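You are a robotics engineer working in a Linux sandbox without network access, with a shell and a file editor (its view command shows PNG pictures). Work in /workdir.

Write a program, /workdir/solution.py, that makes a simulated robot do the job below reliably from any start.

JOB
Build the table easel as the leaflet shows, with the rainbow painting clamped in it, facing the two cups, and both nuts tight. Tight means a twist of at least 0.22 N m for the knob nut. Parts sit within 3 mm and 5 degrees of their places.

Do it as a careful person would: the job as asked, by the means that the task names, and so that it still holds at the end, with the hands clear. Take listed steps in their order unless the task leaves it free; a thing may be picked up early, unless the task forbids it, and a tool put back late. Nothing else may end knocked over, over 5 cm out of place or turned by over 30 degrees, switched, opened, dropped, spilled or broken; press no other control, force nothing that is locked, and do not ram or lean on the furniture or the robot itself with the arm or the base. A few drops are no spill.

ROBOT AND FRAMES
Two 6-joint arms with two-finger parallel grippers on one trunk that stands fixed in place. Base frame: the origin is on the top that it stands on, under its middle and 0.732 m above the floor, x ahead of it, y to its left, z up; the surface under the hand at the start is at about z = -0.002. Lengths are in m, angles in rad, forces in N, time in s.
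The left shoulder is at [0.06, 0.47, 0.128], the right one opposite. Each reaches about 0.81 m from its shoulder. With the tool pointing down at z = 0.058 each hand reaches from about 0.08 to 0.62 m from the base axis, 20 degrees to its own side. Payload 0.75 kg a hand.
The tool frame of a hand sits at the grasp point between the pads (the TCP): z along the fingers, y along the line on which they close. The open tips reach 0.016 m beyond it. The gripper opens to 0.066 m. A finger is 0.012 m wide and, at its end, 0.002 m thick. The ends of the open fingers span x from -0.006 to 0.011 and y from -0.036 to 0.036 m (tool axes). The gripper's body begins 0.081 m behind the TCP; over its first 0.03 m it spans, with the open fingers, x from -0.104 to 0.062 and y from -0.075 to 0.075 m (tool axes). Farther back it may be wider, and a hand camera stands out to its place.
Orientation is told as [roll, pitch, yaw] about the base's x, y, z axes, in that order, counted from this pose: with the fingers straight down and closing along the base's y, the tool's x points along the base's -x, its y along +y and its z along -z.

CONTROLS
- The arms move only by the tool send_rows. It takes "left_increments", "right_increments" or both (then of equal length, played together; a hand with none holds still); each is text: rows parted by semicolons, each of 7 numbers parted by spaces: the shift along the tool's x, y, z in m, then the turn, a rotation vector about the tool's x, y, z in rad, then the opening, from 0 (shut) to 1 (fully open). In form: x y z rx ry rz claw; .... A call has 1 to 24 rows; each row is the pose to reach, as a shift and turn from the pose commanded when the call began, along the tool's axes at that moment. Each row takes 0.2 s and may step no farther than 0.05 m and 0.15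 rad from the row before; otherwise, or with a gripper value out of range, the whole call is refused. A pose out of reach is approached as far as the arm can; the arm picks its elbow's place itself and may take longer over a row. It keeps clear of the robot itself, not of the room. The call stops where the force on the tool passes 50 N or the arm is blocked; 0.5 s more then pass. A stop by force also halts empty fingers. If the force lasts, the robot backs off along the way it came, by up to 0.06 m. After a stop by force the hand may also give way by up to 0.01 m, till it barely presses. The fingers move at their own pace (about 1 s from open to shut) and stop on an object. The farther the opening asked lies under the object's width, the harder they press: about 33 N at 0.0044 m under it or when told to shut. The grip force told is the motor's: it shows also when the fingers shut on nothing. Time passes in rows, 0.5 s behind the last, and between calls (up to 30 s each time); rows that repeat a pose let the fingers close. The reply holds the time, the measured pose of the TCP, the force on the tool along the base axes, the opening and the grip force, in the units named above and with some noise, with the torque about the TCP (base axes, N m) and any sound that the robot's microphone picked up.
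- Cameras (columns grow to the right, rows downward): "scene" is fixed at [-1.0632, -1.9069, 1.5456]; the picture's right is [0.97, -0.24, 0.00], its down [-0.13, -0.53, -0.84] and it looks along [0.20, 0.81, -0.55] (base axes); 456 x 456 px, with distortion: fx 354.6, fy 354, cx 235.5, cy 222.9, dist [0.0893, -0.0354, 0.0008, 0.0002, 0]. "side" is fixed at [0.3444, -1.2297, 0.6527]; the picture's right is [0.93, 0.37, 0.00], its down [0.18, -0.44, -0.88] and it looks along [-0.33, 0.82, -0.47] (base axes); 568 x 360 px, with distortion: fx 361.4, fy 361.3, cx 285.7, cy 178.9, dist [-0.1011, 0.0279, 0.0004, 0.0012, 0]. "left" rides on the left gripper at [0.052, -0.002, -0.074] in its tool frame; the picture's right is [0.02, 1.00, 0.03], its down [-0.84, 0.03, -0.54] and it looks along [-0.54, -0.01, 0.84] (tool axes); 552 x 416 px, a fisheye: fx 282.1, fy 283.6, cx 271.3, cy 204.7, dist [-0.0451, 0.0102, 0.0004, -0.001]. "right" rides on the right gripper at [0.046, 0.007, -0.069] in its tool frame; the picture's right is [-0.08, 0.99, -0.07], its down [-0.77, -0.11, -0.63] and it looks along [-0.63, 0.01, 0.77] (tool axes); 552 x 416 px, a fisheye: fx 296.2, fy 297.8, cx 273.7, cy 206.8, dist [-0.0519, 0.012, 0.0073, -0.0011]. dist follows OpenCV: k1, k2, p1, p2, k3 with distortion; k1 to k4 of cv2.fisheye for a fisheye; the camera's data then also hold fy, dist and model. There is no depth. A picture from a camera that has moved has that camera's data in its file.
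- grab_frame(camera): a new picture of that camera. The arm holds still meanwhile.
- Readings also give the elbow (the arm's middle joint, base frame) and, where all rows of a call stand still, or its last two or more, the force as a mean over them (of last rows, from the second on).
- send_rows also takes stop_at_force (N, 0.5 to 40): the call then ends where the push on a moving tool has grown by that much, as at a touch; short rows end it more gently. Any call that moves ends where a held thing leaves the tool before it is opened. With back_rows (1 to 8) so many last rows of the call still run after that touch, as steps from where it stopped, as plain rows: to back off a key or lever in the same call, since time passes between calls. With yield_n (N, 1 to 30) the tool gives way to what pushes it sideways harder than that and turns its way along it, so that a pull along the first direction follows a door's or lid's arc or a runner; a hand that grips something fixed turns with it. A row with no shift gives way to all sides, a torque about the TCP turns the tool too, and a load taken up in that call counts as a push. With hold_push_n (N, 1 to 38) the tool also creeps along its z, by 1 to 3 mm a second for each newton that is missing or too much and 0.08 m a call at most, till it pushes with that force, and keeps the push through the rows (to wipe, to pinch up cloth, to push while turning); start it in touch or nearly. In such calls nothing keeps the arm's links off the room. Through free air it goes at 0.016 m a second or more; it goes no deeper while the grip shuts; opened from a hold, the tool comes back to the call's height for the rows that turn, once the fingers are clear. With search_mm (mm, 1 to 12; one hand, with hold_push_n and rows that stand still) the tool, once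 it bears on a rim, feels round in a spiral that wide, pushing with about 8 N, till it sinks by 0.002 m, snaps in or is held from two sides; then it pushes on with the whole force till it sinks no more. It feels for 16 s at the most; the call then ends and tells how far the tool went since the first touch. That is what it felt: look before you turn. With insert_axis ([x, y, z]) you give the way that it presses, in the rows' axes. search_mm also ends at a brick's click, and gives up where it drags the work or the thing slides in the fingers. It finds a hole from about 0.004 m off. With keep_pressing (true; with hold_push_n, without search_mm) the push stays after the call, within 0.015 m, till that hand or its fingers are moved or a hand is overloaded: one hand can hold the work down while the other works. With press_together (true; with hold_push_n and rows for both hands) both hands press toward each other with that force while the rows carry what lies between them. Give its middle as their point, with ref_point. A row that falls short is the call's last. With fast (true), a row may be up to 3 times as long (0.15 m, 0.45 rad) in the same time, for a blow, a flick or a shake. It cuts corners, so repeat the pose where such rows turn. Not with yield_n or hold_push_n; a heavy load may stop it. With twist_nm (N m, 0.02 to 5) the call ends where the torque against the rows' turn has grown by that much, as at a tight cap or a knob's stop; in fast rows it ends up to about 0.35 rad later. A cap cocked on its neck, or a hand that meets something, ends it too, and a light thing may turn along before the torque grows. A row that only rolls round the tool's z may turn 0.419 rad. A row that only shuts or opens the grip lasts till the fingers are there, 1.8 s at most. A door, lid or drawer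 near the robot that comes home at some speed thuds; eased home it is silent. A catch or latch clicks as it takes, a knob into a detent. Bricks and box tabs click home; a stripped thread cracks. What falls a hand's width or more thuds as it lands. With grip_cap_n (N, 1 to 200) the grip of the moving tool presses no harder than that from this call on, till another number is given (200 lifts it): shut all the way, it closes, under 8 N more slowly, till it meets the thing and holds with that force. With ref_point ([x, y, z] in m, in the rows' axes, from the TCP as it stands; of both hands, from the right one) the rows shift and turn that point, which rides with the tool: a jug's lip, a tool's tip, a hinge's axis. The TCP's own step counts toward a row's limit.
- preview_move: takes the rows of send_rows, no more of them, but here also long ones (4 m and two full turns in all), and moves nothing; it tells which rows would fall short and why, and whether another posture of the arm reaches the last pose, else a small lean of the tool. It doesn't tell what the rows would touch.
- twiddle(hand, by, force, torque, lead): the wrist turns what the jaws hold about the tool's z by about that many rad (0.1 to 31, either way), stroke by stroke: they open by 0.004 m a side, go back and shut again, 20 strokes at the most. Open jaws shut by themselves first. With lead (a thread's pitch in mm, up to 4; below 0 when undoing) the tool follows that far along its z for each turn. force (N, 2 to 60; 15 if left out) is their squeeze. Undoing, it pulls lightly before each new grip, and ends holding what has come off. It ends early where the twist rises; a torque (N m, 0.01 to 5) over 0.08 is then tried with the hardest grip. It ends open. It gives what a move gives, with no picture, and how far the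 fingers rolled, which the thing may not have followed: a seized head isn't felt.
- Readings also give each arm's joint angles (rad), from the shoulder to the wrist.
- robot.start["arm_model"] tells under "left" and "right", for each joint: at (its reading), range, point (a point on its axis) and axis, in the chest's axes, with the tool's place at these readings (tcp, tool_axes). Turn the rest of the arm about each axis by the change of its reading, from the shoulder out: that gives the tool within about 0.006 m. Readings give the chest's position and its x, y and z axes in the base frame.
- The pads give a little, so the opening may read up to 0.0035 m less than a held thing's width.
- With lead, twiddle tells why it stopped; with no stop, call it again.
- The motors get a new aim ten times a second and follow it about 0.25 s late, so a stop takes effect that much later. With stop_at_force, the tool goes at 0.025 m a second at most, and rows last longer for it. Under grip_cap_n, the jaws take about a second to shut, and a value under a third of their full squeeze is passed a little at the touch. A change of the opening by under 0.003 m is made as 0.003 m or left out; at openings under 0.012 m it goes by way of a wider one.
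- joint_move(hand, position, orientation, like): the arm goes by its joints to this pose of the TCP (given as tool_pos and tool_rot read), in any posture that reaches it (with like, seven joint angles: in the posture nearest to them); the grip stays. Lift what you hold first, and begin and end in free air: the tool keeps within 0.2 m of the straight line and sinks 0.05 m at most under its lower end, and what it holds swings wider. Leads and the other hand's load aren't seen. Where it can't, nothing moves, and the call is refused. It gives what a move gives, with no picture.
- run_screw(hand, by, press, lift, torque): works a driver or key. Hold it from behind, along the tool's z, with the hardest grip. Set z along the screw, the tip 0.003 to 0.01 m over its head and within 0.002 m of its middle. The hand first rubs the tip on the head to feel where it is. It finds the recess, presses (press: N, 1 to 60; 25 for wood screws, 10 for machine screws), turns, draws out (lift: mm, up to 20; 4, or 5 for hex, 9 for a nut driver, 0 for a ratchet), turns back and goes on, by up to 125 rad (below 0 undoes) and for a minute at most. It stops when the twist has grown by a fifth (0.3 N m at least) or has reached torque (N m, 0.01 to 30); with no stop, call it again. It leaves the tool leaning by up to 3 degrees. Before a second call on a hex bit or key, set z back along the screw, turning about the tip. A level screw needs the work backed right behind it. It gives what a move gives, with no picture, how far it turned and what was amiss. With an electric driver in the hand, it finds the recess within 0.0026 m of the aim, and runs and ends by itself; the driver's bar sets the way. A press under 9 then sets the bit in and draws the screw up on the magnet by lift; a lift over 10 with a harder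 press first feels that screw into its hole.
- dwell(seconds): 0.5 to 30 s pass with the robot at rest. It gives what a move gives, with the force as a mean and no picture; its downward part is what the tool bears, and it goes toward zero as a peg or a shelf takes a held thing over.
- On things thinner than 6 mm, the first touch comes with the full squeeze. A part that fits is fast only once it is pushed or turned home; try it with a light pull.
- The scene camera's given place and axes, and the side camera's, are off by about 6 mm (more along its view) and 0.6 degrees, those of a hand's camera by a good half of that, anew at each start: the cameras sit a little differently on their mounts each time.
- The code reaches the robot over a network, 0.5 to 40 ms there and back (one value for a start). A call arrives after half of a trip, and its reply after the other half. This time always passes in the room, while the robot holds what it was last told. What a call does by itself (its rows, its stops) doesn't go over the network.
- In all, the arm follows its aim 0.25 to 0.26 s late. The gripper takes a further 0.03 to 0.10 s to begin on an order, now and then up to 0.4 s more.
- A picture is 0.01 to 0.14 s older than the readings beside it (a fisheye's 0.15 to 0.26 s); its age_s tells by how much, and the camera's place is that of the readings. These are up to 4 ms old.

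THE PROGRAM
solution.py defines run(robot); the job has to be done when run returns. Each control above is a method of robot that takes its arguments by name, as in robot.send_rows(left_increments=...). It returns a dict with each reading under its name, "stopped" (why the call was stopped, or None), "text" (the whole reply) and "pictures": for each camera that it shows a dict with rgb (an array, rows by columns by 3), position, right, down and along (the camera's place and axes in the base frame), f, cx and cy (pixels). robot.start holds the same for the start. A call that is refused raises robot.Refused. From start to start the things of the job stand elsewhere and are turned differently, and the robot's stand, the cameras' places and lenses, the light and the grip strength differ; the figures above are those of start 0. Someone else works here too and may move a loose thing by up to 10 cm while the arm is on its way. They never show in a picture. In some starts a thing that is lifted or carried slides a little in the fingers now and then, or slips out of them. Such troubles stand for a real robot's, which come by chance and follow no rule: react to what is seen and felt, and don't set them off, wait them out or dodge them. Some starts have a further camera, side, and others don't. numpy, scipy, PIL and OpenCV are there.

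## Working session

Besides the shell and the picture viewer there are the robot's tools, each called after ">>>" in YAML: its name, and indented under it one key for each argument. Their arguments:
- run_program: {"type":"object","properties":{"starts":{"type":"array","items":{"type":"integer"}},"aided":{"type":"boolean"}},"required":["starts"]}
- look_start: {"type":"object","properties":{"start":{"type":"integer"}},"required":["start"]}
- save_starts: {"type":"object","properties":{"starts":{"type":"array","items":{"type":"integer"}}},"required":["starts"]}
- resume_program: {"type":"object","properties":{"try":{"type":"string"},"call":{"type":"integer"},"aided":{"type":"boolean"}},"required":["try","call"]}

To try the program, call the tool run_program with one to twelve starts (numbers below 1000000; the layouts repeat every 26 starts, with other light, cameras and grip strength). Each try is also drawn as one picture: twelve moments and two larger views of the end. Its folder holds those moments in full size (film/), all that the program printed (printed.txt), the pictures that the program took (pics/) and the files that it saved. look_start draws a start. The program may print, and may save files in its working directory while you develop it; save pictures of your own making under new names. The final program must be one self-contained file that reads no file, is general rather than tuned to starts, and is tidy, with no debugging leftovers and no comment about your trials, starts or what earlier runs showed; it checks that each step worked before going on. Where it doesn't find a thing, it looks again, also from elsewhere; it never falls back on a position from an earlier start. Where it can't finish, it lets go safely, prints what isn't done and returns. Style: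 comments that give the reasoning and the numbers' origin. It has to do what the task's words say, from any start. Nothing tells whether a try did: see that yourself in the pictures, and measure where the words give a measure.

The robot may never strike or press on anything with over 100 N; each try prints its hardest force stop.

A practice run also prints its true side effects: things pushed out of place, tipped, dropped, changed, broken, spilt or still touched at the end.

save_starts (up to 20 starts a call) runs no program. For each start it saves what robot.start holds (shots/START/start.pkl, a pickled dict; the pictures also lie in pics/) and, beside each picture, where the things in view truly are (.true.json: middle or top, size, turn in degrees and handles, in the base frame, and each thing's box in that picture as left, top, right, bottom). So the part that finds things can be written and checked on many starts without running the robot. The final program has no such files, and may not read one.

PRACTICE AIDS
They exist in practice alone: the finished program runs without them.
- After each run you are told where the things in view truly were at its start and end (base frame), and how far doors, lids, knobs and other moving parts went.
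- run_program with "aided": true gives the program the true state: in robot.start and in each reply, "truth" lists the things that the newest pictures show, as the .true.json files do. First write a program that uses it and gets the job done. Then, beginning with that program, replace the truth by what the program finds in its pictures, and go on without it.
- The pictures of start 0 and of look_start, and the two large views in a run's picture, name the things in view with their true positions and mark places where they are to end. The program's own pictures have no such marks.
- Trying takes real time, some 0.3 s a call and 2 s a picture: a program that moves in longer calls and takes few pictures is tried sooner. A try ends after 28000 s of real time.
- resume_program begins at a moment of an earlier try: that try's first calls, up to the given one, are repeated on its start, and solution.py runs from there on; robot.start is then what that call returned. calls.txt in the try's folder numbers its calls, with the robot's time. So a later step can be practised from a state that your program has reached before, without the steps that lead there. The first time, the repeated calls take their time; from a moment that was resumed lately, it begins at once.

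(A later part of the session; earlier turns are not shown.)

```bash
cd /workdir && cat src/e_belief.py src/g_find.py
```

```text
# ----------------------------------------------------------------------------
# What is known: one Kalman filter over the arms' errors, the kit's size and all poses.
# Its frame is the base frame, levelled and lowered so that z = 0 is the table's top.
# ----------------------------------------------------------------------------

class Belief:
    def __init__(self):
        self.cov, self.members = np.zeros((0, 0)), []
        self.stand = Numbers(self, [0, 0, 6 * MM, 0.002, 0.002, 0])     # "up to about 1 cm higher or lower"
        self.growth = Numbers(self, [0.045])                            # sizes differ "by some percent"
        self.things, self.fixed = [], []

    @property
    def size(self):
        return 1 + self.growth.value[0]

    def enrol(self, member, n):
        member.index = len(self.cov) + np.arange(n)
        self.cov = np.pad(self.cov, (0, n))
        self.members.append(member)

    def loosen(self, member, cov, keep=1.0):
        """Add doubt about a member; with keep = 0 all that was known of it goes first."""
        self.cov[:, member.index] *= keep
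        self.cov[member.index] *= np.reshape(keep, (-1, 1))
        self.cov[np.ix_(member.index, member.index)] += cov

    def row(self, *terms):
        """A Jacobian over the whole state from (member, block) pairs."""
        J = np.zeros((len(terms[0][1]), len(self.cov)))
        for member, block in terms:
            J[:, member.index] += block
        return J

    def learn(self, A, information, pull):
        """Kalman update by a measurement of A x, given in information form."""
        across = self.cov @ A.T
        gain = across @ np.linalg.inv(np.eye(len(A)) + information @ A @ across)
        self.cov = self.cov - gain @ information @ across.T
        self.cov = (self.cov + self.cov.T) / 2
        step = gain @ pull
        for member in self.members:
            member.correct(step[member.index])

    def save(self):
        return self.cov.copy(), [dict(vars(member)) for member in self.members]

    def restore(self, saved):
        self.cov = saved[0].copy()
        for member, state in zip(self.members, saved[1]):
            vars(member).update(state)

    def bodies(self, but=()):
        return self.fixed + [thing.body for thing in self.things if thing.known and thing not in but]


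class Numbers:
    def __init__(self, belief, sigma):
        self.sigma, self.value = np.array(sigma, float), np.zeros(len(sigma))
        belief.enrol(self, len(sigma))
        belief.loosen(self, np.diag(self.sigma ** 2))

    def correct(self, step):
        self.value = self.value + step

    @property
    def T(self):
        return small(self.value)


def small(step):
    return pose(rot(step[3:6]), step[:3])


class Thing:
    """A rigid thing. Its pose is kept against its parent: the table (None), a hand or the base."""

    def __init__(self, belief, name, shape, growth=None):
        self.belief, self.name, self.shape = belief, name, shape
        self.growth = growth or belief.growth
        self.parent, self.value, self.known = None, np.eye(4), False
        belief.enrol(self, 6)
        belief.things.append(self)

    def correct(self, step):
        self.value = self.value @ small(step)

    @property
    def T(self):
        return self.value if self.parent is None else self.parent.T @ self.value

    @property
    def body(self):
        return Body(self.shape, self.T, 1 + self.growth.value[0])

    def jacobian(self):
        J = self.belief.row((self, twists(self.T)))
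        return J if self.parent is None else J + self.parent.jacobian()

    def put(self, T, cov, parent=None):
        """Start afresh at this pose; cov is in the thing's own axes."""
        self.parent, self.known = parent, True
        self.value = T if parent is None else inv(parent.T) @ T
        self.belief.loosen(self, cov, keep=0)

    def relabel(self, same):
        """Count the thing's axes anew, after a turn that leaves it the same."""
        cov, J = self.belief.cov, twists(inv(same))
        cov[self.index] = J @ cov[self.index]
        cov[:, self.index] = cov[:, self.index] @ J.T
        self.value = self.value @ same

    def level(self, T=None):
        """A frame at the thing's middle with the table's axes, told in the thing's own."""
        return pose((self.T if T is None else T)[:3, :3].T, self.shape.middle)

    def may_have_moved(self, mm, degrees):
        """A loose thing slides on the table, a held one between the pads; a fitted one may shift any way."""
        if self.parent is None:
            doubt = spread((mm, mm, 0), (0, 0, degrees), self.level())
        elif isinstance(self.parent, ArmModel):
            doubt = spread((mm, 0, mm), (degrees / 6, degrees, degrees / 10), inv(self.value) @ shift(*PAD))
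        else:
            doubt = spread(mm / 2, degrees / 2, self.level())
        self.belief.loosen(self, doubt)


class ArmModel:
    """Where an arm truly is, given what its motors read."""

    def __init__(self, belief, start, side):
        self.belief, self.side = belief, side
        self.kin = Kinematics(start["arm_model"][side], np.array(start["chest position"]))
        # Most of the "2 to 6 degrees" is a steady offset of each joint, largest at the wrist.
        self.offset = Numbers(belief, [0.025, 0.02, 0.02, 0.06, 0.04, 0.07])
        self.sag = Numbers(belief, [0, 0.02, 0.03, 0.03, 0.03, 0])       # rad per m of lever under gravity
        self.foot = Numbers(belief, [1.5 * MM] * 3 + [0.004, 0.004, 0])
        self.bracket = Numbers(belief, [3 * MM] * 3 + [0.004] * 3)
        self.drift = Numbers(belief, [0.001] * 3 + [0.002] * 3)          # the rest; it changes with posture
        self.tick = Numbers(belief, [0.0006] * 6)                        # readings come in steps of 0.0015 rad
        self.q = self.drift.q = self.kin.from_reading(start[side + "_joint angles"])
        self.width = start[side + "_width"]
        camera = start["pictures"][side]
        axes = Rotation.from_matrix(np.column_stack([camera["right"], camera["down"], camera["along"]]))
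        read = pose(from_rpy(start[side + "_tool_rot"]), start[side + "_tool_pos"])
        self.told_mount = inv(read) @ pose(axes.as_matrix(), camera["position"])

    @property
    def mount(self):
        return self.told_mount @ self.bracket.T

    @property
    def root(self):
        shoulder = shift(*self.kin.shoulder)
        return self.belief.stand.T @ shoulder @ self.foot.T @ inv(shoulder)

    def levers(self, q):
        """Each joint's lever to a weight in the hand."""
        J = self.kin.joint_twists(q)
        return -J[2] - np.cross(J[3:].T, apply(self.kin.forward(q), -0.1 * Z))[:, 2]

    def error(self, q):
        return self.offset.value + self.sag.value * self.levers(q) + self.drift.value + self.tick.value

    def true_pose(self, q):
        return self.root @ self.kin.forward(q + self.error(q))

    @property
    def T(self):
        return self.true_pose(self.q)

    @property
    def posture(self):
        return self.q + self.error(self.q)

    def postures(self, T):
        """True joint angles for true poses, and their margin to the limits."""
        return self.kin.solve(inv(self.root) @ T)

    def jacobian(self, q=None):
        q = self.q if q is None else q
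        J = self.kin.joint_twists(q + self.error(q))
        return self.belief.row((self.belief.stand, np.eye(6)), (self.foot, twists(shift(*self.kin.shoulder))),
                               (self.offset, J), (self.sag, J * self.levers(q)), (self.drift, J), (self.tick, J))

    def assume(self, q):
        """Forget as much of the passing errors as going to this reading changes."""
        for numbers, keep in ((self.tick, 1.0 * (abs(q - self.drift.q) < 5e-4)),
                              (self.drift, math.exp(-norm(q - self.drift.q) / 0.7))):
            numbers.value = numbers.value * keep
            self.belief.loosen(numbers, np.diag((1 - keep ** 2) * numbers.sigma ** 2), keep)
        self.drift.q = q

    def hand_balls(self, width):
        finger = FINGER_BALLS + [0, width / 2, 0, 0]
        camera = np.r_[apply(self.mount, -0.009 * Z), 0.013]
        return np.vstack([finger, finger * [1, -1, 1, 1], HAND_BALLS, camera])

    def balls(self, postures, width):
        """The whole arm as balls: centres for each true posture, and radii."""
        T, elbow, wrist, _ = self.kin.chain(np.atleast_2d(postures))
        hand = self.hand_balls(width)
        along = np.linspace(0, 0.9, 8)[:, None]
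        centres = [hand[:, :3] @ T[:, :3, :3].transpose(0, 2, 1) + T[:, None, :3, 3]]
        centres += [elbow[:, None] + along * (end - elbow)[:, None] for end in (wrist, self.kin.shoulder)]
        return apply(self.root, np.concatenate(centres, 1)), np.r_[hand[:, 3], [0.038] * 8, [0.06] * 8]


# ----------------------------------------------------------------------------
# Finding things on the table
# ----------------------------------------------------------------------------

class Rest:
    """A way for a shape to lie: which of its axes is up, and the mm between it and the table.

    rough says how unsure that is (mm of height, degrees of tilt); turns is how often its outline
    repeats in a full turn (0: it is round).
    """

    def __init__(self, shape, up=Z, lift=0, rough=(0.3, 0.3), turns=1):
        self.shape, self.rough, self.turns = shape, rough, turns
        self.R = frame(up, X if abs(up[0]) < 0.9 else Z).T
        self.lift = lift * MM - ((shape.corners - shape.middle) @ self.R[2]).min()
        # Its edges as seen from straight above: place, inward direction and material.
        tops = shape.faces @ self.R[2] > 0.05
        k = np.flatnonzero(tops.sum(1) == 1)
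        inward = -unit(shape.faces[k, tops[k].argmin(1)] @ self.R.T * [1, 1, 0])
        to = shape.points[k] + 0.6 * MM * inward @ self.R - 99 * self.R[2]
        depth, stuff, _, _ = shape.cast(99 * self.R[2], unit(to))
        shown = abs(depth - np.linalg.norm(to, axis=1)) < 4 * MM
        points, inward = (shape.points[k][shown] - shape.middle) @ self.R.T, inward[shown]
        J = np.c_[inward[:, :2], np.cross(points, inward)[:, 2] / shape.radius]
        share = np.sqrt(np.einsum("ni,ij,nj->n", J, np.linalg.inv(J.T @ J + np.eye(3)), J))
        k = np.searchsorted(np.cumsum(share) / share.sum(), (np.arange(48) + 0.5) / 48)
        self.points, self.stuff, self.ways = points[k], stuff[shown][k], np.arctan2(inward[k, 1], inward[k, 0])

    def at(self, xy, yaw, size):
        R = rot(yaw * Z) @ self.R
        return pose(R, np.r_[xy, self.lift * size] - R @ self.shape.middle * size)

    def put(self, thing, T, mm, degrees):
        doubt = (mm, mm, self.rough[0]), (self.rough[1], self.rough[1], degrees if self.turns else 0.1)
        thing.put(T, spread(*doubt, thing.level(T)))


class Chart:
    """Pictures laid over a grid on the table. What lies at the chosen height adds up; the rest smears out."""

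    def __init__(self, pictures, low, high, cell=2.5 * MM):
        self.pictures, self.cell, self.layers = pictures, cell, {}
        self.grid = np.moveaxis(np.mgrid[low[0]:high[0]:cell, low[1]:high[1]:cell], 0, -1).astype(np.float32)

    def views(self, height, slant=2.1):
        """For each picture: its pixel for each cell, the cells it shows from near enough, and their distance."""
        points = np.dstack([self.grid, np.full(self.grid.shape[:2], height)])
        for picture in self.pictures:
            pixels = picture.locate().project(points)
            far = np.linalg.norm(points - picture.eye, axis=2)
            shown = far < np.minimum(picture.sight()[picture.cell(pixels)], slant * (picture.eye[2] - height))
            yield picture, pixels, shown, far[shown]

    def read(self, layer, points):
        """A layer's values under points; its rim goes on beyond the grid."""
        cells = np.clip((points[..., :2] - self.grid[0, 0]) / self.cell + 0.5, 0, np.array(layer.shape) - 1).astype(int)
        return layer[cells[..., 0], cells[..., 1]]

    def edges(self, stuff, height):
        """For 12 directions, 0 to 1 in each cell: is there an edge with the material on that side?"""
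        if (stuff, height) not in self.layers:
            weights = np.ones(self.grid.shape[:2], np.float32)
            total = np.array([0.15 * weights] * 12)
            for picture, pixels, shown, far in self.views(height):
                along_x, along_y = [g[shown] for g in np.gradient(pixels, axis=(0, 1))]
                cells, weight = picture.cell(pixels[shown]), far ** -3
                weights[shown] += weight
                for i, angle in enumerate(np.arange(12) * math.pi / 6):
                    tangent = math.cos(angle) * along_y - math.sin(angle) * along_x
                    way = np.round(np.arctan2(tangent[:, 0], -tangent[:, 1]) * 6 / math.pi).astype(int) % 12
                    off = picture.edge_distance(stuff)[(way, *cells)] * far / (4 * picture.focal[0] * 1.2 * self.cell)
                    total[i][shown] += weight / (1 + off ** 2)
            self.layers[stuff, height] = total / weights
        return self.layers[stuff, height]

    def candidates(self, rest, size, most):
        """The poses at which a resting shape's outline fits best, with their scores."""
        heights = np.round((rest.points[:, 2] + rest.lift) * size / (4 * MM)) * 4 * MM
        pad, (rows, columns) = int(rest.shape.radius * size / self.cell) + 1, self.grid.shape[:2]
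        layers = {key: np.pad(self.edges(*key), ((0, 0), (pad, pad), (pad, pad))) for key in set(zip(rest.stuff, heights))}
        yaws = np.arange(0, 2 * math.pi / rest.turns, min(0.2, 2.2 / pad)) if rest.turns else [0]
        peaks = []
        for yaw in yaws:
            score = np.zeros((rows, columns), np.float32)
            places = np.round(rest.points @ rot(yaw * Z).T * size / self.cell).astype(int) + pad
            ways = np.round((rest.ways + yaw) * 6 / math.pi).astype(int) % 12
            for (i, j, _), way, *key in zip(places, ways, rest.stuff, heights):
                score += layers[tuple(key)][way, i:i + rows, j:j + columns]
            top = np.flatnonzero(score >= cv2.dilate(score, np.ones((9, 9))))
            peaks += [(score.flat[k] / len(ways), self.grid.reshape(-1, 2)[k], yaw)
                      for k in top[np.argsort(-score.flat[top])[:most]]]
        chosen = []
        for score, xy, yaw in sorted(peaks, key=lambda peak: -peak[0]):
            if len(chosen) < most and all(norm(xy - p) > 10 * self.cell or abs(wrap(yaw - a)) > 0.7 for _, p, a in chosen):
                chosen.append((score, xy, yaw))
        return [(score, rest, rest.at(xy, yaw, size)) for score, xy, yaw in chosen]


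def prominence(picture, body):
    """How much of a body a picture shows, and how large."""
    points = body.world(body.shape.points[::len(body.shape.points) // 40])
    return picture.locate().shows(points).mean() ** 2 / norm(body.middle - picture.eye)


def examine(thing, pictures, most=4):
    """Fit a thing in the pictures that show it best and learn from them. Tells, from 0 to 1, how well it fits."""
    found = total = 0.0
    for picture in sorted(pictures, key=lambda p: -prominence(p, thing.body))[:most]:
        fit = Fit(picture, thing)
        if fit.count >= 12:
            found, total = found + fit.count * fit.quality * fit.colour_match(), total + fit.count
            if found < 0.3 * total:
                break
            if fit.quality > 0.55:
                fit.accept()
    return found / (total + 8)


def choose(thing, candidates, pictures, mm=4, least=0.5):
    """Try the candidate poses in turn and keep the best, if it fits well enough."""
    belief = thing.belief
    before, best = belief.save(), (least, None)
    for score, rest, T in candidates:
        core = Body(thing.shape, T, belief.size).middle
        points = Body(thing.shape, T, belief.size).world(thing.shape.points[::5])
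        if all((body.distance(points) < 0).mean() < 0.15 for body in belief.bodies(but=[thing])):
            rest.put(thing, T, mm, min(8, mm * MM / thing.shape.radius / DEG))
            quality = examine(thing, pictures)
            LOG(thing.name, "cand", round(float(score), 2), (core * 1e3).round(), round(heading(T[:3, :3] @ rest.R[0]) / DEG), round(quality, 2), level=2)
            if quality > best[0]:
                best = quality, belief.save()
            belief.restore(before)
    if best[1]:
        belief.restore(best[1])
    return best[0] if best[1] else 0


BENCH = (-0.05, -0.75), (0.76, 0.72)      # the part of the table that the hands can get at


def find_leaflets(pictures):
    """Leaflets are as pale as the room, so they are found by their pattern: drawings with white between them."""
    chart, layers = Chart(pictures, (0.1, -1.2), (1.1, 1.2), 8 * MM), []
    for height in DRAWING_HEIGHTS:
        total, count = np.zeros((2, *chart.grid.shape[:2]))
        for picture, pixels, shown, _ in chart.views(height, slant=6):
            total[shown] += picture.ink()[picture.cell(pixels[shown])] - 0.5
            count += shown
        layers.append(cv2.GaussianBlur(total / (count + 0.3), (0, 0), 0.8))

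    def score(guesses):
        x, y, yaw, size = guesses.T[..., None]
        total = 0
        for layer, height in zip(layers, DRAWING_HEIGHTS):
            u, v = size * np.add.outer([0, -0.043, 0.043], DRAWING_COLUMNS)[:, None], size * height * math.tan(30 * DEG)
            ink = chart.read(layer, np.stack([x + u * np.cos(yaw) - v * np.sin(yaw), y + u * np.sin(yaw) + v * np.cos(yaw)], -1))
            total += (ink[0] - ink[1:].max(0)).mean(1) / len(layers)
        return total

    random, found = np.random.default_rng(0), []
    low, high = np.array([0.3, -1, -130 * DEG, 0.9]), np.array([0.85, 1, -50 * DEG, 1.1])     # facing the robot
    everywhere = random.uniform(low, high, (150000, 4))
    everywhere = everywhere[np.argsort(-score(everywhere))]
    while len(everywhere):
        best = seek(lambda guesses: -score(guesses.clip(low, high)), everywhere[:100], (0.015, 0.015, 0.06, 0.03), random).clip(low, high)
        LOG("leaflet", score(best[None]), best)
        if score(best[None])[0] < 0.35:
            break
        x, y, yaw, size = best
        found.append(Body(LEAFLET, shift(x, y) @ turn(yaw * Z), size))
        everywhere = everywhere[abs(everywhere[:, 1] - y) > 0.42]
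    return found


class Ground:
    """Where the table is bare, leaving the kit's parts aside: not under a board, a stand or a neighbour's things."""

    def __init__(self):
        self.chart = Chart([], *BENCH, 5 * MM)
        self.votes = np.zeros(self.chart.grid.shape[:2])
        self.room = self.clutter = self.votes + 1

    def update(self, pictures, bodies):
        self.chart.pictures = pictures
        points = np.dstack([self.chart.grid, 0 * self.votes])
        for picture, pixels, shown, far in self.chart.views(0):
            light, rg, gb = [tone[picture.cell(pixels[shown])] for tone in picture.tones()]
            bare = (light > -0.45) & (abs(rg) < 0.13) & (abs(rg + gb) < 0.17)
            open_view = cast(bodies, picture.eye, unit(points[shown] - picture.eye))[4] < 0
            # A board hides some bare table from each side, so one sight of the table outweighs two of a board.
            self.votes[shown] += open_view * np.where(bare, 2.5, -1) / far ** 2
        bare = self.votes > 0
        for body in bodies:
            if body.shape is not LEAFLET and abs(body.world(body.shape.corners)[:, 2].min()) < 2 * MM:
                bare |= (body.distance(points + 2 * MM * Z) < np.where(self.votes == 0, 25 * MM, 4 * MM))
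        speck = np.ones((3, 3))
        taken = ndimage.binary_closing(ndimage.binary_opening(~bare, speck), speck, 2)
        self.room = ndimage.distance_transform_edt(~taken) * self.chart.cell
        self.clutter = ndimage.distance_transform_edt(~(taken & (self.votes < 0))) * self.chart.cell

    def room_at(self, points):
        """Distance to the next spot that isn't known to be bare."""
        return self.chart.read(self.room, points)

    def clutter_at(self, points):
        """Distance to the next spot that is known not to be bare."""
        return self.chart.read(self.clutter, points)
```

```bash
cd /workdir && cat src/f_vision.py
```

```text
# ----------------------------------------------------------------------------
# Pictures, and fitting a shape's edges to them
# ----------------------------------------------------------------------------

def sample(image, pixels):
    flat = pixels.reshape(-1, pixels.shape[-2], 2).astype(np.float32)
    values = cv2.remap(image, flat, None, cv2.INTER_LINEAR, borderMode=cv2.BORDER_REPLICATE)
    return values.reshape(pixels.shape[:-1] + image.shape[2:])


def ramp(value, zero, one):
    return np.clip((value - zero) / (one - zero), 0, 1)


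# The materials by brightness, red over green and green over blue (see Picture.tones). The ramps end at
# the extremes measured on lit and shaded faces, and begin about half way to the nearest other material.
LOOKS = {
    WOOD: lambda light, rg, gb: ramp(rg + gb, 0.12, 0.24) * ramp(rg, 0.55, 0.45) * ramp(light, -1.1, -0.75),
    BROWN: lambda light, rg, gb: ramp(rg, 0.04, 0.11) * ramp(rg, 0.5, 0.38) * ramp(light, -0.2, -0.4),
    RED: lambda light, rg, gb: ramp(rg, 0.3, 0.5),
    BLACK: lambda light, rg, gb: ramp(light, -0.35, -0.6) * ramp(abs(rg), 0.2, 0.1) * ramp(gb, 0.25, 0.12),
    STEEL: lambda light, rg, gb: ramp(abs(rg), 0.2, 0.1) * ramp(abs(gb + 0.04), 0.28, 0.17),
    YELLOW: lambda light, rg, gb: ramp(gb, 0.25, 0.42),
    BLUE: lambda light, rg, gb: ramp(np.minimum(gb, rg + gb), -0.2, -0.35),
    PALE: lambda light, rg, gb: ramp(abs(rg), 0.16, 0.08) * ramp(abs(gb), 0.3, 0.18) * ramp(light, -1.0, -0.7),
}
RIM = 1.03      # rad from the lens's axis; beyond it the corners are black


class Picture:
    """One frame of a hand's fisheye camera."""

    def __init__(self, data, arm, other_balls):
        self.arm, self.q, self.width, self.other_balls = arm, arm.q, arm.width, other_balls
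        self.rgb = np.asarray(data["rgb"], np.float32)
        self.focal, self.centre = np.array([data["f"], data["fy"]]), np.array([data["cx"], data["cy"]])
        self.bend = np.r_[np.asarray(data["dist"])[::-1], 1]
        self.limit = np.array(self.rgb.shape[1::-1]) - 1
        self.cache = {}

    def locate(self):
        """Bring the camera's pose up to date with all that has been learnt."""
        self.pose = self.arm.true_pose(self.q) @ self.arm.mount
        self.eye = self.pose[:3, 3]
        return self

    def lens(self, points):
        """Pixels of points given in the camera's axes."""
        off = np.maximum(np.hypot(points[..., 0], points[..., 1]), 1e-9)
        angle = np.minimum(np.arctan2(off, points[..., 2]), 1.5)
        return self.centre + self.focal * points[..., :2] * (angle * np.polyval(self.bend, angle ** 2) / off)[..., None]

    def project(self, points):
        return self.lens(apply(inv(self.pose), points))

    def rays(self, pixels):
        flat = (pixels - self.centre) / self.focal
        angle = bent = np.maximum(np.linalg.norm(flat, axis=-1), 1e-9)
        for _ in range(5):
            angle = bent / np.polyval(self.bend, angle ** 2)
        return np.c_[flat * (np.sin(angle) / bent)[:, None], np.cos(angle)] @ self.pose[:3, :3].T

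    def cell(self, pixels):
        whole = np.clip(pixels + 0.5, 0, self.limit).astype(int)
        return whole[..., 1], whole[..., 0]

    def cached(method):
        def once(self, *key):
            if (method, key) not in self.cache:
                self.cache[method, key] = method(self, *key)
            return self.cache[method, key]
        return once

    @cached
    def sight(self):
        """How far each pixel sees before the robot itself, or the lens's rim, is in the way."""
        depth = np.zeros(self.rgb.shape[:2], np.float32)
        cv2.circle(depth, self.centre.astype(int), int(RIM * self.focal[0]), 9, -1)
        depth[:3] = depth[-3:] = depth[:, :3] = depth[:, -3:] = 0
        centres, radii = self.other_balls
        far = np.linalg.norm(centres - self.eye, axis=1)
        arm = np.full_like(depth, 9)
        for i in np.argsort(-far):
            size = self.focal[0] * math.asin(min(1, radii[i] / far[i]))
            cv2.circle(arm, self.project(centres[i]).astype(int), int(1.1 * size + 3), far[i] - radii[i], -1)
        steps = np.linspace(0, len(FINGER) - 1, 13)
        z, *sides = [np.interp(steps, np.arange(len(FINGER)), column) for column in FINGER.T]
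        for sign in (-1, 1):
            rings = np.stack([np.c_[x, sign * (y + self.width / 2), z] for x in sides[:2] for y in sides[2:]], 1)
            pixels = self.lens(apply(inv(self.arm.mount), rings)).astype(np.int32)
            for i in range(len(steps) - 1):
                hull = cv2.convexHull(pixels[i:i + 2].reshape(-1, 2))
                cv2.fillConvexPoly(arm, hull, 0)
                cv2.polylines(arm, [hull], True, 0, 8)
        return np.minimum(depth, arm)

    def shows(self, points):
        return np.linalg.norm(points - self.eye, axis=-1) < self.sight()[self.cell(self.project(points))]

    @cached
    def tones(self):
        """Logs of brightness, red over green and green over blue, each against the bare table."""
        logs = np.log(cv2.GaussianBlur(self.rgb, (0, 0), 0.8) + 6) - self.arm.tint
        light = logs.max(2)
        light -= np.percentile(light[self.sight() > 1], 75) if (self.sight() > 1).any() else 0
        return light, logs[..., 0] - logs[..., 1], logs[..., 1] - logs[..., 2]

    @cached
    def likeness(self, stuff):
        """0 to 1 for each pixel: could it show this material?"""
        return LOOKS[stuff](*self.tones()).astype(np.float32)

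    @cached
    def ink(self):
        """0 to 1 for each pixel: is it darker or more coloured than the white round it?"""
        white = np.log(cv2.GaussianBlur(self.rgb.min(2), (0, 0), 1.2) + 6)
        return ramp(cv2.morphologyEx(white, cv2.MORPH_CLOSE, np.ones((61, 61))) - white, 0.12, 0.35)

    @cached
    def edges(self):
        """Thinned edge pixels, and the direction across each."""
        smooth = cv2.GaussianBlur(16 * np.sqrt(self.rgb), (0, 0), 0.9)
        gx, gy = cv2.Sobel(smooth, -1, 1, 0), cv2.Sobel(smooth, -1, 0, 1)
        across = 0.5 * np.arctan2(2 * (gx * gy).sum(2), (gx * gx - gy * gy).sum(2))
        size = np.sqrt((gx * gx + gy * gy).sum(2))
        thin = cv2.Canny(*[(size * f(across)).astype(np.int16) for f in (np.cos, np.sin)], 22, 40, L2gradient=True)
        return thin > 0, across

    @cached
    def edge_distance(self, stuff):
        """For 12 directions: how far is the next edge that has this material on that side?"""
        thin, across = self.edges()
        pixels = np.argwhere(thin & (self.sight() > 0))[:, ::-1]
        across, maps = across[self.cell(pixels)], []
        for angle in np.arange(12) * math.pi / 6:
            beside = self.likeness(stuff)[self.cell(pixels + 2.2 * np.array([math.cos(angle), math.sin(angle)]))]
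            blank = np.ones(thin.shape, np.uint8)
            blank[self.cell(pixels[(abs(np.cos(across - angle)) > 0.88) & (beside > 0.3)])] = 0
            maps.append((4 * np.minimum(cv2.distanceTransform(blank, cv2.DIST_L2, 3), 63)).astype(np.uint8))
        return np.array(maps)      # in quarter pixels


class Outline:
    """Points on those edges of a body that a picture should show."""

    def __init__(self, picture, body, others):
        self.picture, shape = picture, body.shape
        facing = (shape.faces * (body.local(picture.eye) - shape.points)[:, None]).sum(2) > 0
        crease = facing.all(1) & ((shape.faces[:, 0] * shape.faces[:, 1]).sum(1) < 0.6)
        k = np.flatnonzero((facing.sum(1) == 1) | crease)
        k = k[picture.shows(body.world(shape.points[k]))]
        cells = (picture.project(body.world(shape.points[k])) / 3).astype(int)     # one point in 3 pixels
        k = k[np.unique(cells @ [2000, 2] + crease[k], return_index=True)[1]]
        self.points, self.along, self.side = shape.points[k], shape.along[k], np.ones(len(k))
        self.place(body)
        to = body.world(self.points) - picture.eye
        far = np.linalg.norm(to, axis=1)
        rays = [unit(to)] + [picture.rays(self.pixels + step * self.normals) for step in (1.8, -1.8)]
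        depth, stuff, normal, sunk, which = [a.reshape(3, len(k), *a.shape[1:])
                                             for a in cast([body] + others, picture.eye, np.vstack(rays))]
        # Each normal is made to point at the body's own outer face. A crease counts only if both faces show.
        miss = abs(np.minimum(depth[1:], 9) - far)
        own = np.einsum("snk,nfk->snf", normal[1:], shape.faces[k] @ body.T[:3, :3].T).max(2) > 0.5
        own = (which[1:] == 0) & (own | (miss < 0.02 * far) & ~crease[k])
        miss = np.where(own, miss + sunk[1:] - 0.01 * crease[k] * normal[1:, :, 2], 9)
        inner = miss.argmin(0)
        keep = (depth[0] > far - 0.4 * MM) & np.where(crease[k], own.all(0), own.any(0))
        self.stuff = stuff[1 + inner, np.arange(len(k))][keep]
        # Where the same material lies on both sides an edge may well be too faint to find. The table is pale.
        stuff[stuff == NOTHING] = PALE
        self.faint = ((stuff[1] == stuff[2]) & (sunk[1] == sunk[2]))[keep]
        self.points, self.along, self.side = self.points[keep], self.along[keep], (1 - 2 * inner)[keep]
        self.place(body)

    def place(self, body):
        """Pixels, normals, and how a shift, turn or growth of the body moves each point along its normal."""
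        view = inv(self.picture.pose) @ body.T
        points = self.points * body.size
        self.pixels = self.picture.lens(apply(view, points))
        slope = np.stack([self.picture.lens(apply(view, points + 1e-5 * e)) - self.pixels for e in np.eye(3)], 2) / 1e-5
        self.tangents = unit(np.einsum("nij,nj->ni", slope, self.along))
        self.normals = self.tangents[:, ::-1] * [-1, 1] * self.side[:, None]
        pull = np.einsum("ni,nij->nj", self.normals, slope)
        self.J = np.c_[pull, np.cross(points, pull), (pull * self.points).sum(1)]

    def worth(self, root):
        """Each point's share in fixing the pose, so that a rail's ends and holes count as much as its sides."""
        J = self.J @ root * np.where(self.faint, 0.4, 1)[:, None]
        share = np.sqrt(np.einsum("ni,ij,nj->n", J, np.linalg.inv(J.T @ J + 4 * np.eye(7)), J)) + 1e-9
        return share / share.sum()

    def search(self, reach):
        """Offset to the likeliest edge along each normal, and a weight from 0 to 1."""
        steps = np.arange(-reach - 2, reach + 2.01, 0.5)
        line = self.pixels[:, None] + self.normals[:, None] * steps[:, None]
        profile = np.mean([sample(self.picture.rgb, line + a * self.tangents[:, None]) for a in (-1, 0, 1)], 0)
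        slope = 2 * np.linalg.norm(ndimage.gaussian_filter1d(profile, 1.3, axis=1, order=1), axis=2)
        fits = np.zeros(slope.shape)
        for stuff in set(self.stuff):
            some = self.stuff == stuff
            fits[some] = sample(self.picture.likeness(stuff), line[some] + 2 * self.normals[some, None])
        contrast = slope * np.sqrt(150 / (profile.max(2) + 10))
        weight = contrast ** 2 / (contrast ** 2 + 14 ** 2) * (0.15 + 0.85 * fits)
        peak = (slope[:, 1:-1] > slope[:, 2:]) & (slope[:, 1:-1] >= slope[:, :-2])
        score = peak * (weight * contrast ** 0.3 * np.exp(-0.5 * (steps / reach) ** 2))[:, 1:-1]
        i, j = np.arange(len(score)), score.argmax(1) + 1
        before, at, after = slope[i, j - 1], slope[i, j], slope[i, j + 1]
        offset = steps[j] + 0.25 * (before - after) / np.minimum(before - 2 * at + after, -1e-6)
        # Blur acts on light, not on its coded value, so edges seem 0.2 pixels off toward their dark side.
        offset += 0.2 * np.sign((profile[i, j + 1] - profile[i, j - 1]).sum(1))
        return np.where(peak.any(1), offset, 0), weight[i, j] * peak.any(1)


class Fit:
    """The pose and size of a thing that explain a picture best, given how unsure both are.

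    quality is the share of its outline that was found, from 0 to 1; count is the number of edge points.
    """

    def __init__(self, picture, thing):
        picture.arm.assume(picture.q)
        self.picture, self.thing, belief = picture.locate(), thing, thing.belief
        arm, self.start, self.others = picture.arm, thing.body, belief.bodies(but=[thing])
        camera = arm.jacobian(picture.q) + belief.row((arm.bracket, twists(picture.pose)))
        self.A = np.vstack([twists(inv(thing.T)) @ (thing.jacobian() - camera), belief.row((thing.growth, [[1.0]]))])
        # Errors of the shapes and the lens are common to all points of a fit and don't average out.
        self.floor = np.pad(spread(0.12, 0.1, shift(*thing.shape.middle)), (0, 1)) + np.diag([0] * 6 + [0.002 ** 2])
        self.root = np.linalg.cholesky(self.A @ belief.cov @ self.A.T + self.floor)
        self.quality, self.x = 0.0, np.zeros(7)       # x: the change of pose, in standard deviations
        outline = Outline(picture, self.start, self.others)
        self.count = len(outline.points)
        if self.count >= 12:
            doubt = np.percentile(np.linalg.norm(outline.J @ self.root, axis=1), 85)
            if doubt > 1.2:
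                self.sweep(outline, doubt)
            self.refine()

    def body(self):
        step = self.root @ self.x
        return Body(self.start.shape, self.start.T @ small(step), self.start.size + step[6])

    def sweep(self, outline, doubt):
        """Random search: keep the best poses, scatter ever more closely about them."""
        random = np.random.default_rng(0)
        k = np.searchsorted(np.cumsum(outline.worth(self.root)), (np.arange(100) + 0.5) / 100)
        view = inv(self.picture.pose) @ self.start.T
        J = outline.J[k] @ self.root
        n = int(np.clip(150 * doubt, 300, 3000))
        guesses = random.normal(size=(n, 7)) * 1.4 * np.linspace(0, 1, n)[:, None] ** 0.4
        for blur in np.geomspace(np.clip(doubt / 2.5, 1.5, 8), 1.2, 3 if doubt < 4 else 6):
            steps = guesses @ self.root.T
            R = (view[:3, :3] @ rots(steps[:, 3:6])).transpose(0, 2, 1)
            points = outline.points[k] @ R * (self.start.size + steps[:, 6, None, None]) + apply(view, steps[:, None, :3])
            pixels = self.picture.lens(points)
            tangents = (self.picture.lens(points + 1e-4 * outline.along[k] @ R) - pixels) * outline.side[k, None]
            ways = np.round(np.arctan2(tangents[..., 0], -tangents[..., 1]) * 6 / math.pi).astype(int) % 12
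            rows, columns = self.picture.cell(pixels)
            far = np.zeros(ways.shape)
            for stuff in set(outline.stuff[k]):
                some = outline.stuff[k] == stuff
                far[:, some] = self.picture.edge_distance(stuff)[ways[:, some], rows[:, some], columns[:, some]] / 4
            found = np.where(self.picture.sight()[rows, columns] > 0, 1 / (1 + (far / blur) ** 2), 0.3)
            best = guesses[np.argsort(0.004 * (guesses ** 2).sum(1) - found.mean(1))[:20]]
            scatter = np.linalg.cholesky(np.linalg.inv(4 * np.eye(7) + J.T @ J / (len(k) * (0.45 * blur) ** 2)))
            guesses = np.vstack([best, np.repeat(best, 20, 0) + random.normal(size=(400, 7)) @ scatter.T])
        self.x = best[0]

    def refine(self):
        for reach in (4, 3, 2.5, 1.5):
            if reach in (4, 2.5):
                outline = Outline(self.picture, self.body(), self.others)
            outline.place(self.body())
            self.count = len(outline.points)
            if self.count < 12:
                return
            offset, seen = outline.search(reach)
            J = outline.J @ self.root
            target = offset + J @ self.x
            for _ in range(4):
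                # Edges scatter by about 0.4 pixels, but neighbours err alike: count each as 0.8.
                weight = seen * np.where(outline.faint, 0.3, 1) / (1 + (3 * (target - J @ self.x) / reach) ** 2) / 0.8 ** 2
                self.x = np.linalg.solve(J.T * weight @ J + np.eye(7), J.T * weight @ target)
        self.information, self.pull = outline.J.T * weight @ outline.J, outline.J.T * weight @ target
        found = ramp(seen, 0.1, 0.35) * ramp(abs(target - J @ self.x), 1.5, 0.7)
        worth = outline.worth(np.diag([0.01] * 3 + [0.1] * 3 + [0])) * np.where(outline.faint, 0.3 + 0.7 * found, 1)
        self.quality, self.outline = float(found @ worth / worth.sum()), outline

    def colour_match(self):
        """The share of the thing's visible faces that look like their material."""
        picture, pixels = self.picture, self.outline.pixels
        random = np.random.default_rng(0)
        a, b = pixels[random.integers(len(pixels), size=(2, 300))]
        pixels = a + random.random((300, 1)) * (b - a)
        depth, stuff, normal, sunk, which = cast([self.body()] + self.others, picture.eye, picture.rays(pixels))
        shown = (which == 0) & ~sunk & (depth < picture.sight()[picture.cell(pixels)])
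        weight = shown * np.maximum(normal[:, 2], 0.25)      # side faces may lie in deep shade
        alike = sum(picture.likeness(s)[picture.cell(pixels)] @ (weight * (stuff == s)) for s in set(stuff[shown]))
        return (alike + 0.5) / (weight.sum() + 0.5)

    def accept(self):
        damp = np.linalg.inv(np.eye(7) + self.information @ self.floor)
        self.thing.belief.learn(self.A, damp @ self.information, damp @ self.pull)


def learn_camera(arm, pictures):
    """Take the table's colour, and the camera's place against the fingers, from pictures with the hand open."""
    picture, belief = pictures[0].locate(), arm.belief
    grey = np.median([p.rgb.mean(2) for p in pictures], 0).astype(np.float32)
    share = np.linspace(0.12, 0.88, 14)[:, None, None]
    ends = np.concatenate([(FINGER_EDGES[:, ::sign] + picture.width / 2 * Y) * [1, sign, 1] for sign in (1, -1)])
    points = (ends[:, 0] + share * (ends[:, 1] - ends[:, 0])).reshape(-1, 3)
    along = np.tile(unit(ends[:, 1] - ends[:, 0]), (len(share), 1))

    def pixels(x, ahead=0.0):
        return picture.lens(apply(inv(arm.mount @ small(x)), points + ahead * along))

    x = np.zeros(6)
    for reach in (36, 24, 14, 8, 4, 3):
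        normals = unit(pixels(x, 1e-4) - pixels(x))[:, ::-1] * [-1, 1]
        steps = np.arange(-reach, reach + 0.01, 0.25)
        profile = sample(grey, pixels(x)[:, None] + normals[:, None] * steps[:, None])
        J = np.column_stack([((pixels(x + 1e-5 * e) - pixels(x)) * normals).sum(1) / 1e-5 for e in np.eye(6)])
        target = steps[ndimage.gaussian_filter1d(profile, 4, axis=1, order=1).argmax(1)] + J @ x
        for _ in range(5):
            weight = 1 / (1 + (6 * (target - J @ x) / reach) ** 2) / 2.0 ** 2
            x = np.linalg.solve(J.T * weight @ J + np.diag(arm.bracket.sigma ** -2), J.T * weight @ target)
    belief.learn(belief.row((arm.bracket, np.eye(6))), J.T * weight @ J, J.T * weight @ target)

    # The bare table is most of what is seen looking down.
    grid = np.mgrid[0:picture.limit[0]:6, 0:picture.limit[1]:6].reshape(2, -1).T
    below = [p.rgb[p.cell(grid)][(p.locate().rays(grid)[:, 2] < -0.7) & (p.sight()[p.cell(grid)] > 1)] for p in pictures]
    logs = np.log(np.vstack(below) + 6)
    logs = logs[logs.min(1) > np.median(logs.min(1))]
    arm.tint = np.median(logs - logs.mean(1, keepdims=True), 0)
```

```bash
cd /workdir && cat src/h_arm.py src/i_space.py
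```

```text
# ----------------------------------------------------------------------------
# Driving an arm
# ----------------------------------------------------------------------------

class Trouble(Exception):
    """A step didn't go as meant."""


class Slipped(Trouble):
    pass


OPEN = 66 * MM
# How far each joint comes to rest short of its command, in rad: by friction, and by weight
# (a steady part, and a part per m of lever). Fitted to readings against commands.
FRICTION = np.array([5.5, 9, 8.3, 3, 2.5, 7]) / 1000
DROOP = np.array([[0, -10.5, 16, 0, -2, 0], [0, 63, -13, 117, 102, 0]]) / 1000


class Arm(ArmModel):
    """All poses and postures given to an Arm are true ones; it works out what to tell the motors."""

    def __init__(self, robot, belief, side):
        super().__init__(belief, robot.start, side)
        self.robot, self.other, self.load, self.opening = robot, None, None, OPEN
        self.release, self.lead = OPEN, np.zeros(6)
        self.lose_aim()

    def order(self, q):
        return q - self.error(q) - DROOP[0] - DROOP[1] * self.levers(q) + self.lead + self.trim

    def lose_aim(self):
        """Rows count from the last commanded pose, which isn't told: after a stop it has to be guessed."""
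        self.wish, self.trim = self.posture, np.zeros(6)
        self.aim, self.aim_known = self.kin.forward(self.order(self.wish)), False

    def regain_aim(self):
        if not self.aim_known:
            self.lose_aim()
            self.call("joint_move", hand=self.side, position=self.aim[:3, 3].tolist(), orientation=to_rpy(self.aim),
                      like=self.kin.to_reading(self.order(self.wish)))
            self.aim_known = True

    def call(self, control, **arguments):
        try:
            reply = getattr(self.robot, control)(**arguments)
        except self.robot.Refused as refusal:
            raise Trouble(f"{control} was refused: {refusal}") from None
        for arm in (self, self.other):
            arm.q, arm.width = arm.kin.from_reading(reply[arm.side + "_joint angles"]), reply[arm.side + "_width"]
        if reply["stopped"] or control == "twiddle" or "out of reach" in reply["text"]:
            self.lose_aim()
        if self.load and (self.width < 2 * MM or "left the" in str(reply["stopped"])):
            raise Slipped(f"the {self.load.name} slipped out of the {self.side} hand")
        if reply["stopped"] and control != "twiddle":
            raise Trouble(f"the {self.side} arm was stopped: {reply['stopped']}")
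        return reply

    def play(self, postures, **options):
        """One row for each posture, or more where a step would be too long for a row."""
        aims = [self.aim]
        for q in postures:
            self.lead, self.wish = np.clip(self.lead + 3 * (q - self.wish), -FRICTION, FRICTION), q
            last, aim = aims[-1], self.kin.forward(self.order(q))
            n = 1 + int(max(norm(gap(last, aim)[:3]) / 0.049, norm(gap(last, aim)[3:]) / 0.148))
            aims += [between(last, aim, (i + 1) / n) for i in range(n)]
        for some in np.array_split(aims[1:], math.ceil(len(aims[1:]) / 21)):
            rows, self.aim = self.rows(some, self.opening), some[-1]
            self.call("send_rows", **rows, **options)

    def rows(self, aims, opening):
        rows, turned = [], np.zeros(3)
        for T in inv(self.aim) @ aims:
            # Past a half turn, the rotation vector has to go on growing instead of flipping.
            turned = min(rotvec(T), rotvec(T) - 2 * math.pi * unit(rotvec(T)), key=lambda vector: norm(vector - turned))
            rows.append(" ".join(f"{value:.6f}" for value in (*T[:3, 3], *turned, opening / OPEN)))
        return {self.side + "_increments": "; ".join(rows)}

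    def allowed(self, q, opening):
        """Will the robot let the hand come here, with 4 mm to spare toward its own foot?"""
        T = self.kin.forward(q - self.error(q))
        if not -0.06 < self.kin.elbow_room(T) < 0:
            return self.kin.elbow_room(T) >= 0
        way = list(self.kin.forward(np.linspace(self.q, q, 9)[1:-1]))
        way += [T, moved(T, 4 * MM * unit(self.kin.shoulder * [1, 1, 0] - T[:3, 3]))]
        return "fall short" not in self.robot.preview_move(**self.rows(way, opening))["text"]

    def follow(self, postures, pace=1.0):
        """Through these postures, easing in and out; a pace of 1 is 0.2 m or 0.65 rad a second."""
        ends = [self.wish, *postures]
        path = np.vstack([np.linspace(a, b, 2 + int(norm(b - a) / 0.01)) for a, b in zip(ends, ends[1:])])
        T = self.kin.forward(path)
        turns = Rotation.from_matrix(T[1:, :3, :3] @ T[:-1, :3, :3].transpose(0, 2, 1)).magnitude()
        rows = np.r_[0, np.cumsum(np.maximum(np.linalg.norm(np.diff(T[:, :3, 3], axis=0), axis=1) / 0.04, turns / 0.13))]
        count = np.arange(int(rows[-1] / pace) + 3)
        share = np.cumsum(np.minimum(np.minimum(count, count[::-1]) + 1, 3))
        picked = np.array([np.interp(share / share[-1] * rows[-1], rows, joint) for joint in path.T]).T
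        # The last row is repeated so that the arm is at rest for a picture, which is 0.26 s old.
        self.play([*picked, picked[-1]])

    def line(self, start, end):
        steps = np.linspace(0, 1, 2 + int(norm(gap(start, end)[:3]) / 0.01 + norm(gap(start, end)[3:]) / 0.1))
        return self.postures(np.array([between(start, end, t) for t in steps]))

    def straight(self, T, pace=0.3):
        postures, margin = self.line(self.root @ self.kin.forward(self.wish), T)
        if margin.min() < -0.03 or abs(np.diff(postures, axis=0)).max() > 1:
            raise Trouble(f"the {self.side} arm can't reach that far")
        self.follow(postures, pace)

    def grip(self, opening, **options):
        self.opening = min(opening, OPEN)
        self.play([self.wish] * 2, **options)

    def miss(self, T, points, way):
        """How far points of the tool are from where T would put them: across a direction, and along it."""
        off = apply(T, points) - apply(self.T, points)
        return np.linalg.norm(off - np.outer(off @ way, way), axis=1).max(), abs(off @ way).max()

    def settle(self, T, way, points, within):
        """Come to rest at T, arriving along a direction, with these points of the tool that near their line.

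        Small corrections vanish in the joints' friction. So the same short approach is repeated, in which
        every joint moves, and its end is corrected by what the last one missed.
        """
        for attempt in range(10):
            q = self.postures(T)[0]
            back = self.postures(moved(T, -15 * MM * way))[0] - q
            back = np.copysign(np.maximum(abs(back), 0.012 + 2 * FRICTION), back)
            self.play([(self.wish + q + back) / 2] + [q + back * share for share in (1, 1, 0.55, 0.25, 0.08, 0, 0)])
            across, along = self.miss(T, points, way)
            if across < within * (1 + 0.1 * attempt) and along < 2 * MM:
                break
            self.trim = self.trim + (q - self.posture) * max(0.5, 0.9 ** (1 + 2 * attempt))
        LOG("settle", attempt + 1, round(across * 1e3, 1), round(along * 1e3, 1))

    def glide(self, start, way, distance, step, push=5 * MM):
        """Go on along the line from start, correcting sideways after each step. Tells how far along it got.

        The arm is a spring of about 1.5 N a mm, so it stops where its command leads by push.
        """
        sent = gap(start, self.root @ self.kin.forward(self.wish))[:3] @ way
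        while True:
            gone = gap(start, self.T)[:3] @ way
            if gone > distance - 0.6 * MM or sent - gone > push:
                return gone
            self.trim = self.trim + 0.5 * (self.postures(moved(start, way * gone))[0] - self.posture)
            more = np.clip(distance - gone, 1.5 * MM, step if sent - gone < 3 * MM else 2 * MM)
            rows = sent + more * np.linspace(0, 1, 2 + int(more / (3 * MM)))[1:]
            self.play(self.postures(np.array([moved(start, way * row) for row in rows]))[0])
            sent += more
            LOG("  glide", round(sent * 1e3, 1), (gap(start, self.T) * 1e3).round(1), DEV['reply'][self.side + '_contact_force'], level=2)

    def picture(self):
        data = self.robot.grab_frame(camera=self.side)["pictures"][self.side]
        centres, radii = self.other.balls(self.other.posture, self.other.width)
        return Picture(data, self, (centres[0], radii)).locate()

    def above(self, inward, reach=0.25, height=0.29, tilt=0, roll=0):
        """A posture with the hand high and pointing down, turned so many degrees toward the other arm."""
        R = rot(-np.sign(self.kin.shoulder[1]) * inward * DEG * Z)
        T = pose(R @ rot(-tilt * DEG * Y) @ TOOL_DOWN @ rot(roll * DEG * Z), self.kin.shoulder * [1, 1, 0] + R @ [reach, 0, height])
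        return self.kin.solve(T)[0]


# ----------------------------------------------------------------------------
# Keeping clear of things
# ----------------------------------------------------------------------------

# The robot's own fixed parts and the wall behind the table, measured in the pictures (mm).
ARM_PLATE = Shape([box((-115, 108), 110, (0, 20))], step=1)
ARM_COLUMN = Shape([rod(0, [(0, 80), (165, 70)], sides=12)], step=1)
MAST = Shape([rod(0, [(0, 58), (135, 45)], sides=12), rod((-10, 0, 0), [(135, 35), (900, 35)], sides=12)], step=1)
WALL = Shape([box((790, 900), 1000, (0, 900))], step=1)
BOARD_TOP = 20 * MM       # the boards and stands that the parts come on are no higher


class Space:
    """What one arm has to keep clear of, as things stand now."""

    FAR = 0.04       # greater distances aren't worked out

    def __init__(self, arm, ground, but=(), other_arm=True):
        self.arm, self.ground = arm, ground
        self.bodies = arm.belief.bodies(but=[arm.load, *but])
        self.other = arm.other.balls(arm.other.posture, arm.other.width) if other_arm else None
        self.load = np.zeros((0, 3))
        if arm.load and arm.load not in but:
            self.load = apply(arm.load.value, arm.load.shape.sparse * arm.belief.size)

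    def clearance(self, postures, width=None, reaching_in=False):
        """The least gap for each posture. Fingers that reach in for a part may come down beside or over its board."""
        centres, radii = self.arm.balls(postures, self.arm.width if width is None else width)
        T = self.arm.root @ self.arm.kin.forward(np.atleast_2d(postures))
        centres = np.concatenate([self.load @ T[:, :3, :3].transpose(0, 2, 1) + T[:, None, :3, 3], centres], 1)
        radii = np.r_[np.zeros(len(self.load)), radii]
        small = len(self.load) + 2 * len(FINGER_BALLS)
        radii[small:] += 3 * MM       # the hand's body and the links are known less well than the fingers
        gaps = np.hypot(np.maximum(centres[..., 2] - BOARD_TOP, 0), self.ground.clutter_at(centres))
        if reaching_in:
            gaps[:, :small] = 1
        gaps = np.minimum(gaps, centres[..., 2])
        for body in self.bodies:
            local = body.local(centres)
            near = np.maximum(body.shape.low - local, local - body.shape.high).max(2) < radii + self.FAR
            if body.shape is ARM_COLUMN:
                near[:, -8:] = False       # the upper arm is joined to it
            if near.any():
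                gaps[near] = np.minimum(gaps[near], body.shape.distance(local[near]) * body.size)
        if self.other:
            apart = cdist(centres.reshape(-1, 3), self.other[0][0]) - self.other[1] - 10 * MM
            gaps = np.minimum(gaps, apart.min(1).reshape(gaps.shape))
        gaps = np.minimum((gaps - radii).min(1), self.FAR)
        return gaps if reaching_in else np.minimum(gaps, 20 * MM + self.arm.kin.elbow_room(T) / 4)

    def path(self, start, end, margin, random):
        """Postures that lead from start to end, or None: two trees of clear moves are grown till they meet."""
        at_ends = self.clearance([start, end]) - 1 * MM

        def toward(a, b):
            """The farthest posture to which the straight way from a to b is clear."""
            postures = np.linspace(a, b, 2 + int(travel(a, b) / 0.008))
            # Near ends that are tight, the margin may build up gradually.
            need = np.minimum(at_ends[0] + 0.1 * travel(start, postures), at_ends[1] + 0.1 * travel(end, postures))
            for k in range(0, len(postures), 30):
                blocked = self.clearance(postures[k:k + 30]) < np.minimum(need[k:k + 30], margin)
                if blocked.any():
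                    return postures[int(0.8 * (k + blocked.argmax()))]
            return b

        if toward(start, end) is end:
            return [end]
        # The trees grow toward postures above the straight way, and toward any near its ends.
        n, kin = 400, self.arm.kin
        raised = kin.forward(start + np.clip(random.uniform(-0.5, 1.5, (n, 1)), 0, 1) * (end - start))
        inward = unit((kin.shoulder - raised[:, :3, 3]) * [1, 1, 0])
        raised[:, :3, 3] += random.uniform(0, 0.3, (n, 1)) * Z + random.uniform(0, 0.2, (n, 1)) * inward
        near = kin.forward(random.choice([start, end], n) + random.normal(size=(n, 6)) * random.uniform(0.03, 0.5, (n, 1)))
        goals, reach = kin.solve(np.stack([raised, near], 1).reshape(-1, 4, 4))
        trees = [[[start]], [[end]]]      # each branch is the whole way from its root
        for i, goal in enumerate(goals[reach > 0.03]):
            ways = [None, None]
            for side in (i % 2, 1 - i % 2):
                branch = trees[side][travel(np.array([way[-1] for way in trees[side]]), goal).argmin()]
                goal = toward(branch[-1], goal)
                ways[side] = branch + [goal]
                if travel(branch[-1], goal) < 0.015:
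                    break
                trees[side].append(ways[side])
            if all(ways) and ways[0][-1] is ways[1][-1]:
                corners, direct = ways[0] + ways[1][-2::-1], [0]
                while direct[-1] < len(corners) - 1:
                    ahead = range(len(corners) - 1, direct[-1] + 1, -1)
                    direct.append(next((k for k in ahead if toward(corners[direct[-1]], corners[k]) is corners[k]), direct[-1] + 1))
                return [corners[k] for k in direct[1:]]
        return None

    def viewpoints(self, points, distance, random, elevation=(25, 85), unlike=()):
        """Postures from which the hand's camera sees these points, best first; unlike lists eyes to differ from."""
        arm, target, n = self.arm, points.mean(0), 4000
        up, round_ = random.uniform(*elevation, n) * DEG, random.uniform(-math.pi, math.pi, n)
        back = np.c_[np.cos(up) * np.cos(round_), np.cos(up) * np.sin(round_), np.sin(up)]
        far = distance * random.uniform(1, 1.6, n)
        right = unit(np.cross(back, random.normal(size=(n, 3))))
        camera = np.tile(np.eye(4), (n, 1, 1))
        camera[:, :3] = np.stack([right, np.cross(right, back), -back, target + far[:, None] * back], 2)
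        # The fingers fill the picture's middle; the open view lies 17 degrees off it.
        postures, margin = arm.postures(camera @ turn(-17 * DEG * X) @ inv(arm.mount))
        cost = far / distance + 0.5 * travel(arm.posture, postures)
        for eye in unlike:
            cost += (back @ unit(eye - target)) ** 4
        k = np.flatnonzero(margin > 0.08)
        k = k[np.argsort(cost[k])[:500]]
        k = k[self.clearance(postures[k], OPEN) > 20 * MM][:40] if len(k) else k
        for i in k:
            eye = camera[i, :3, 3]
            rays, depth = unit(points - eye), np.linalg.norm(points - eye, axis=1)
            seen = cast(self.bodies, eye, rays)[0] > depth - 4 * MM
            if self.other:
                to = self.other[0][0] - eye
                along = np.clip(rays @ to.T, 0, depth[:, None])
                seen &= (np.linalg.norm(to - along[..., None] * rays[:, None], axis=2) > self.other[1] + 2 * MM).all(1)
            cost[i] -= 4 * seen.mean()
        return postures[k[np.argsort(cost[k])]]


def travel(a, b):
    """Roughly how far the hand's parts go between two postures: each joint's turn times its lever in m."""
    return np.linalg.norm((b - a) * [0.5, 0.5, 0.4, 0.2, 0.25, 0.13], axis=-1)
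```

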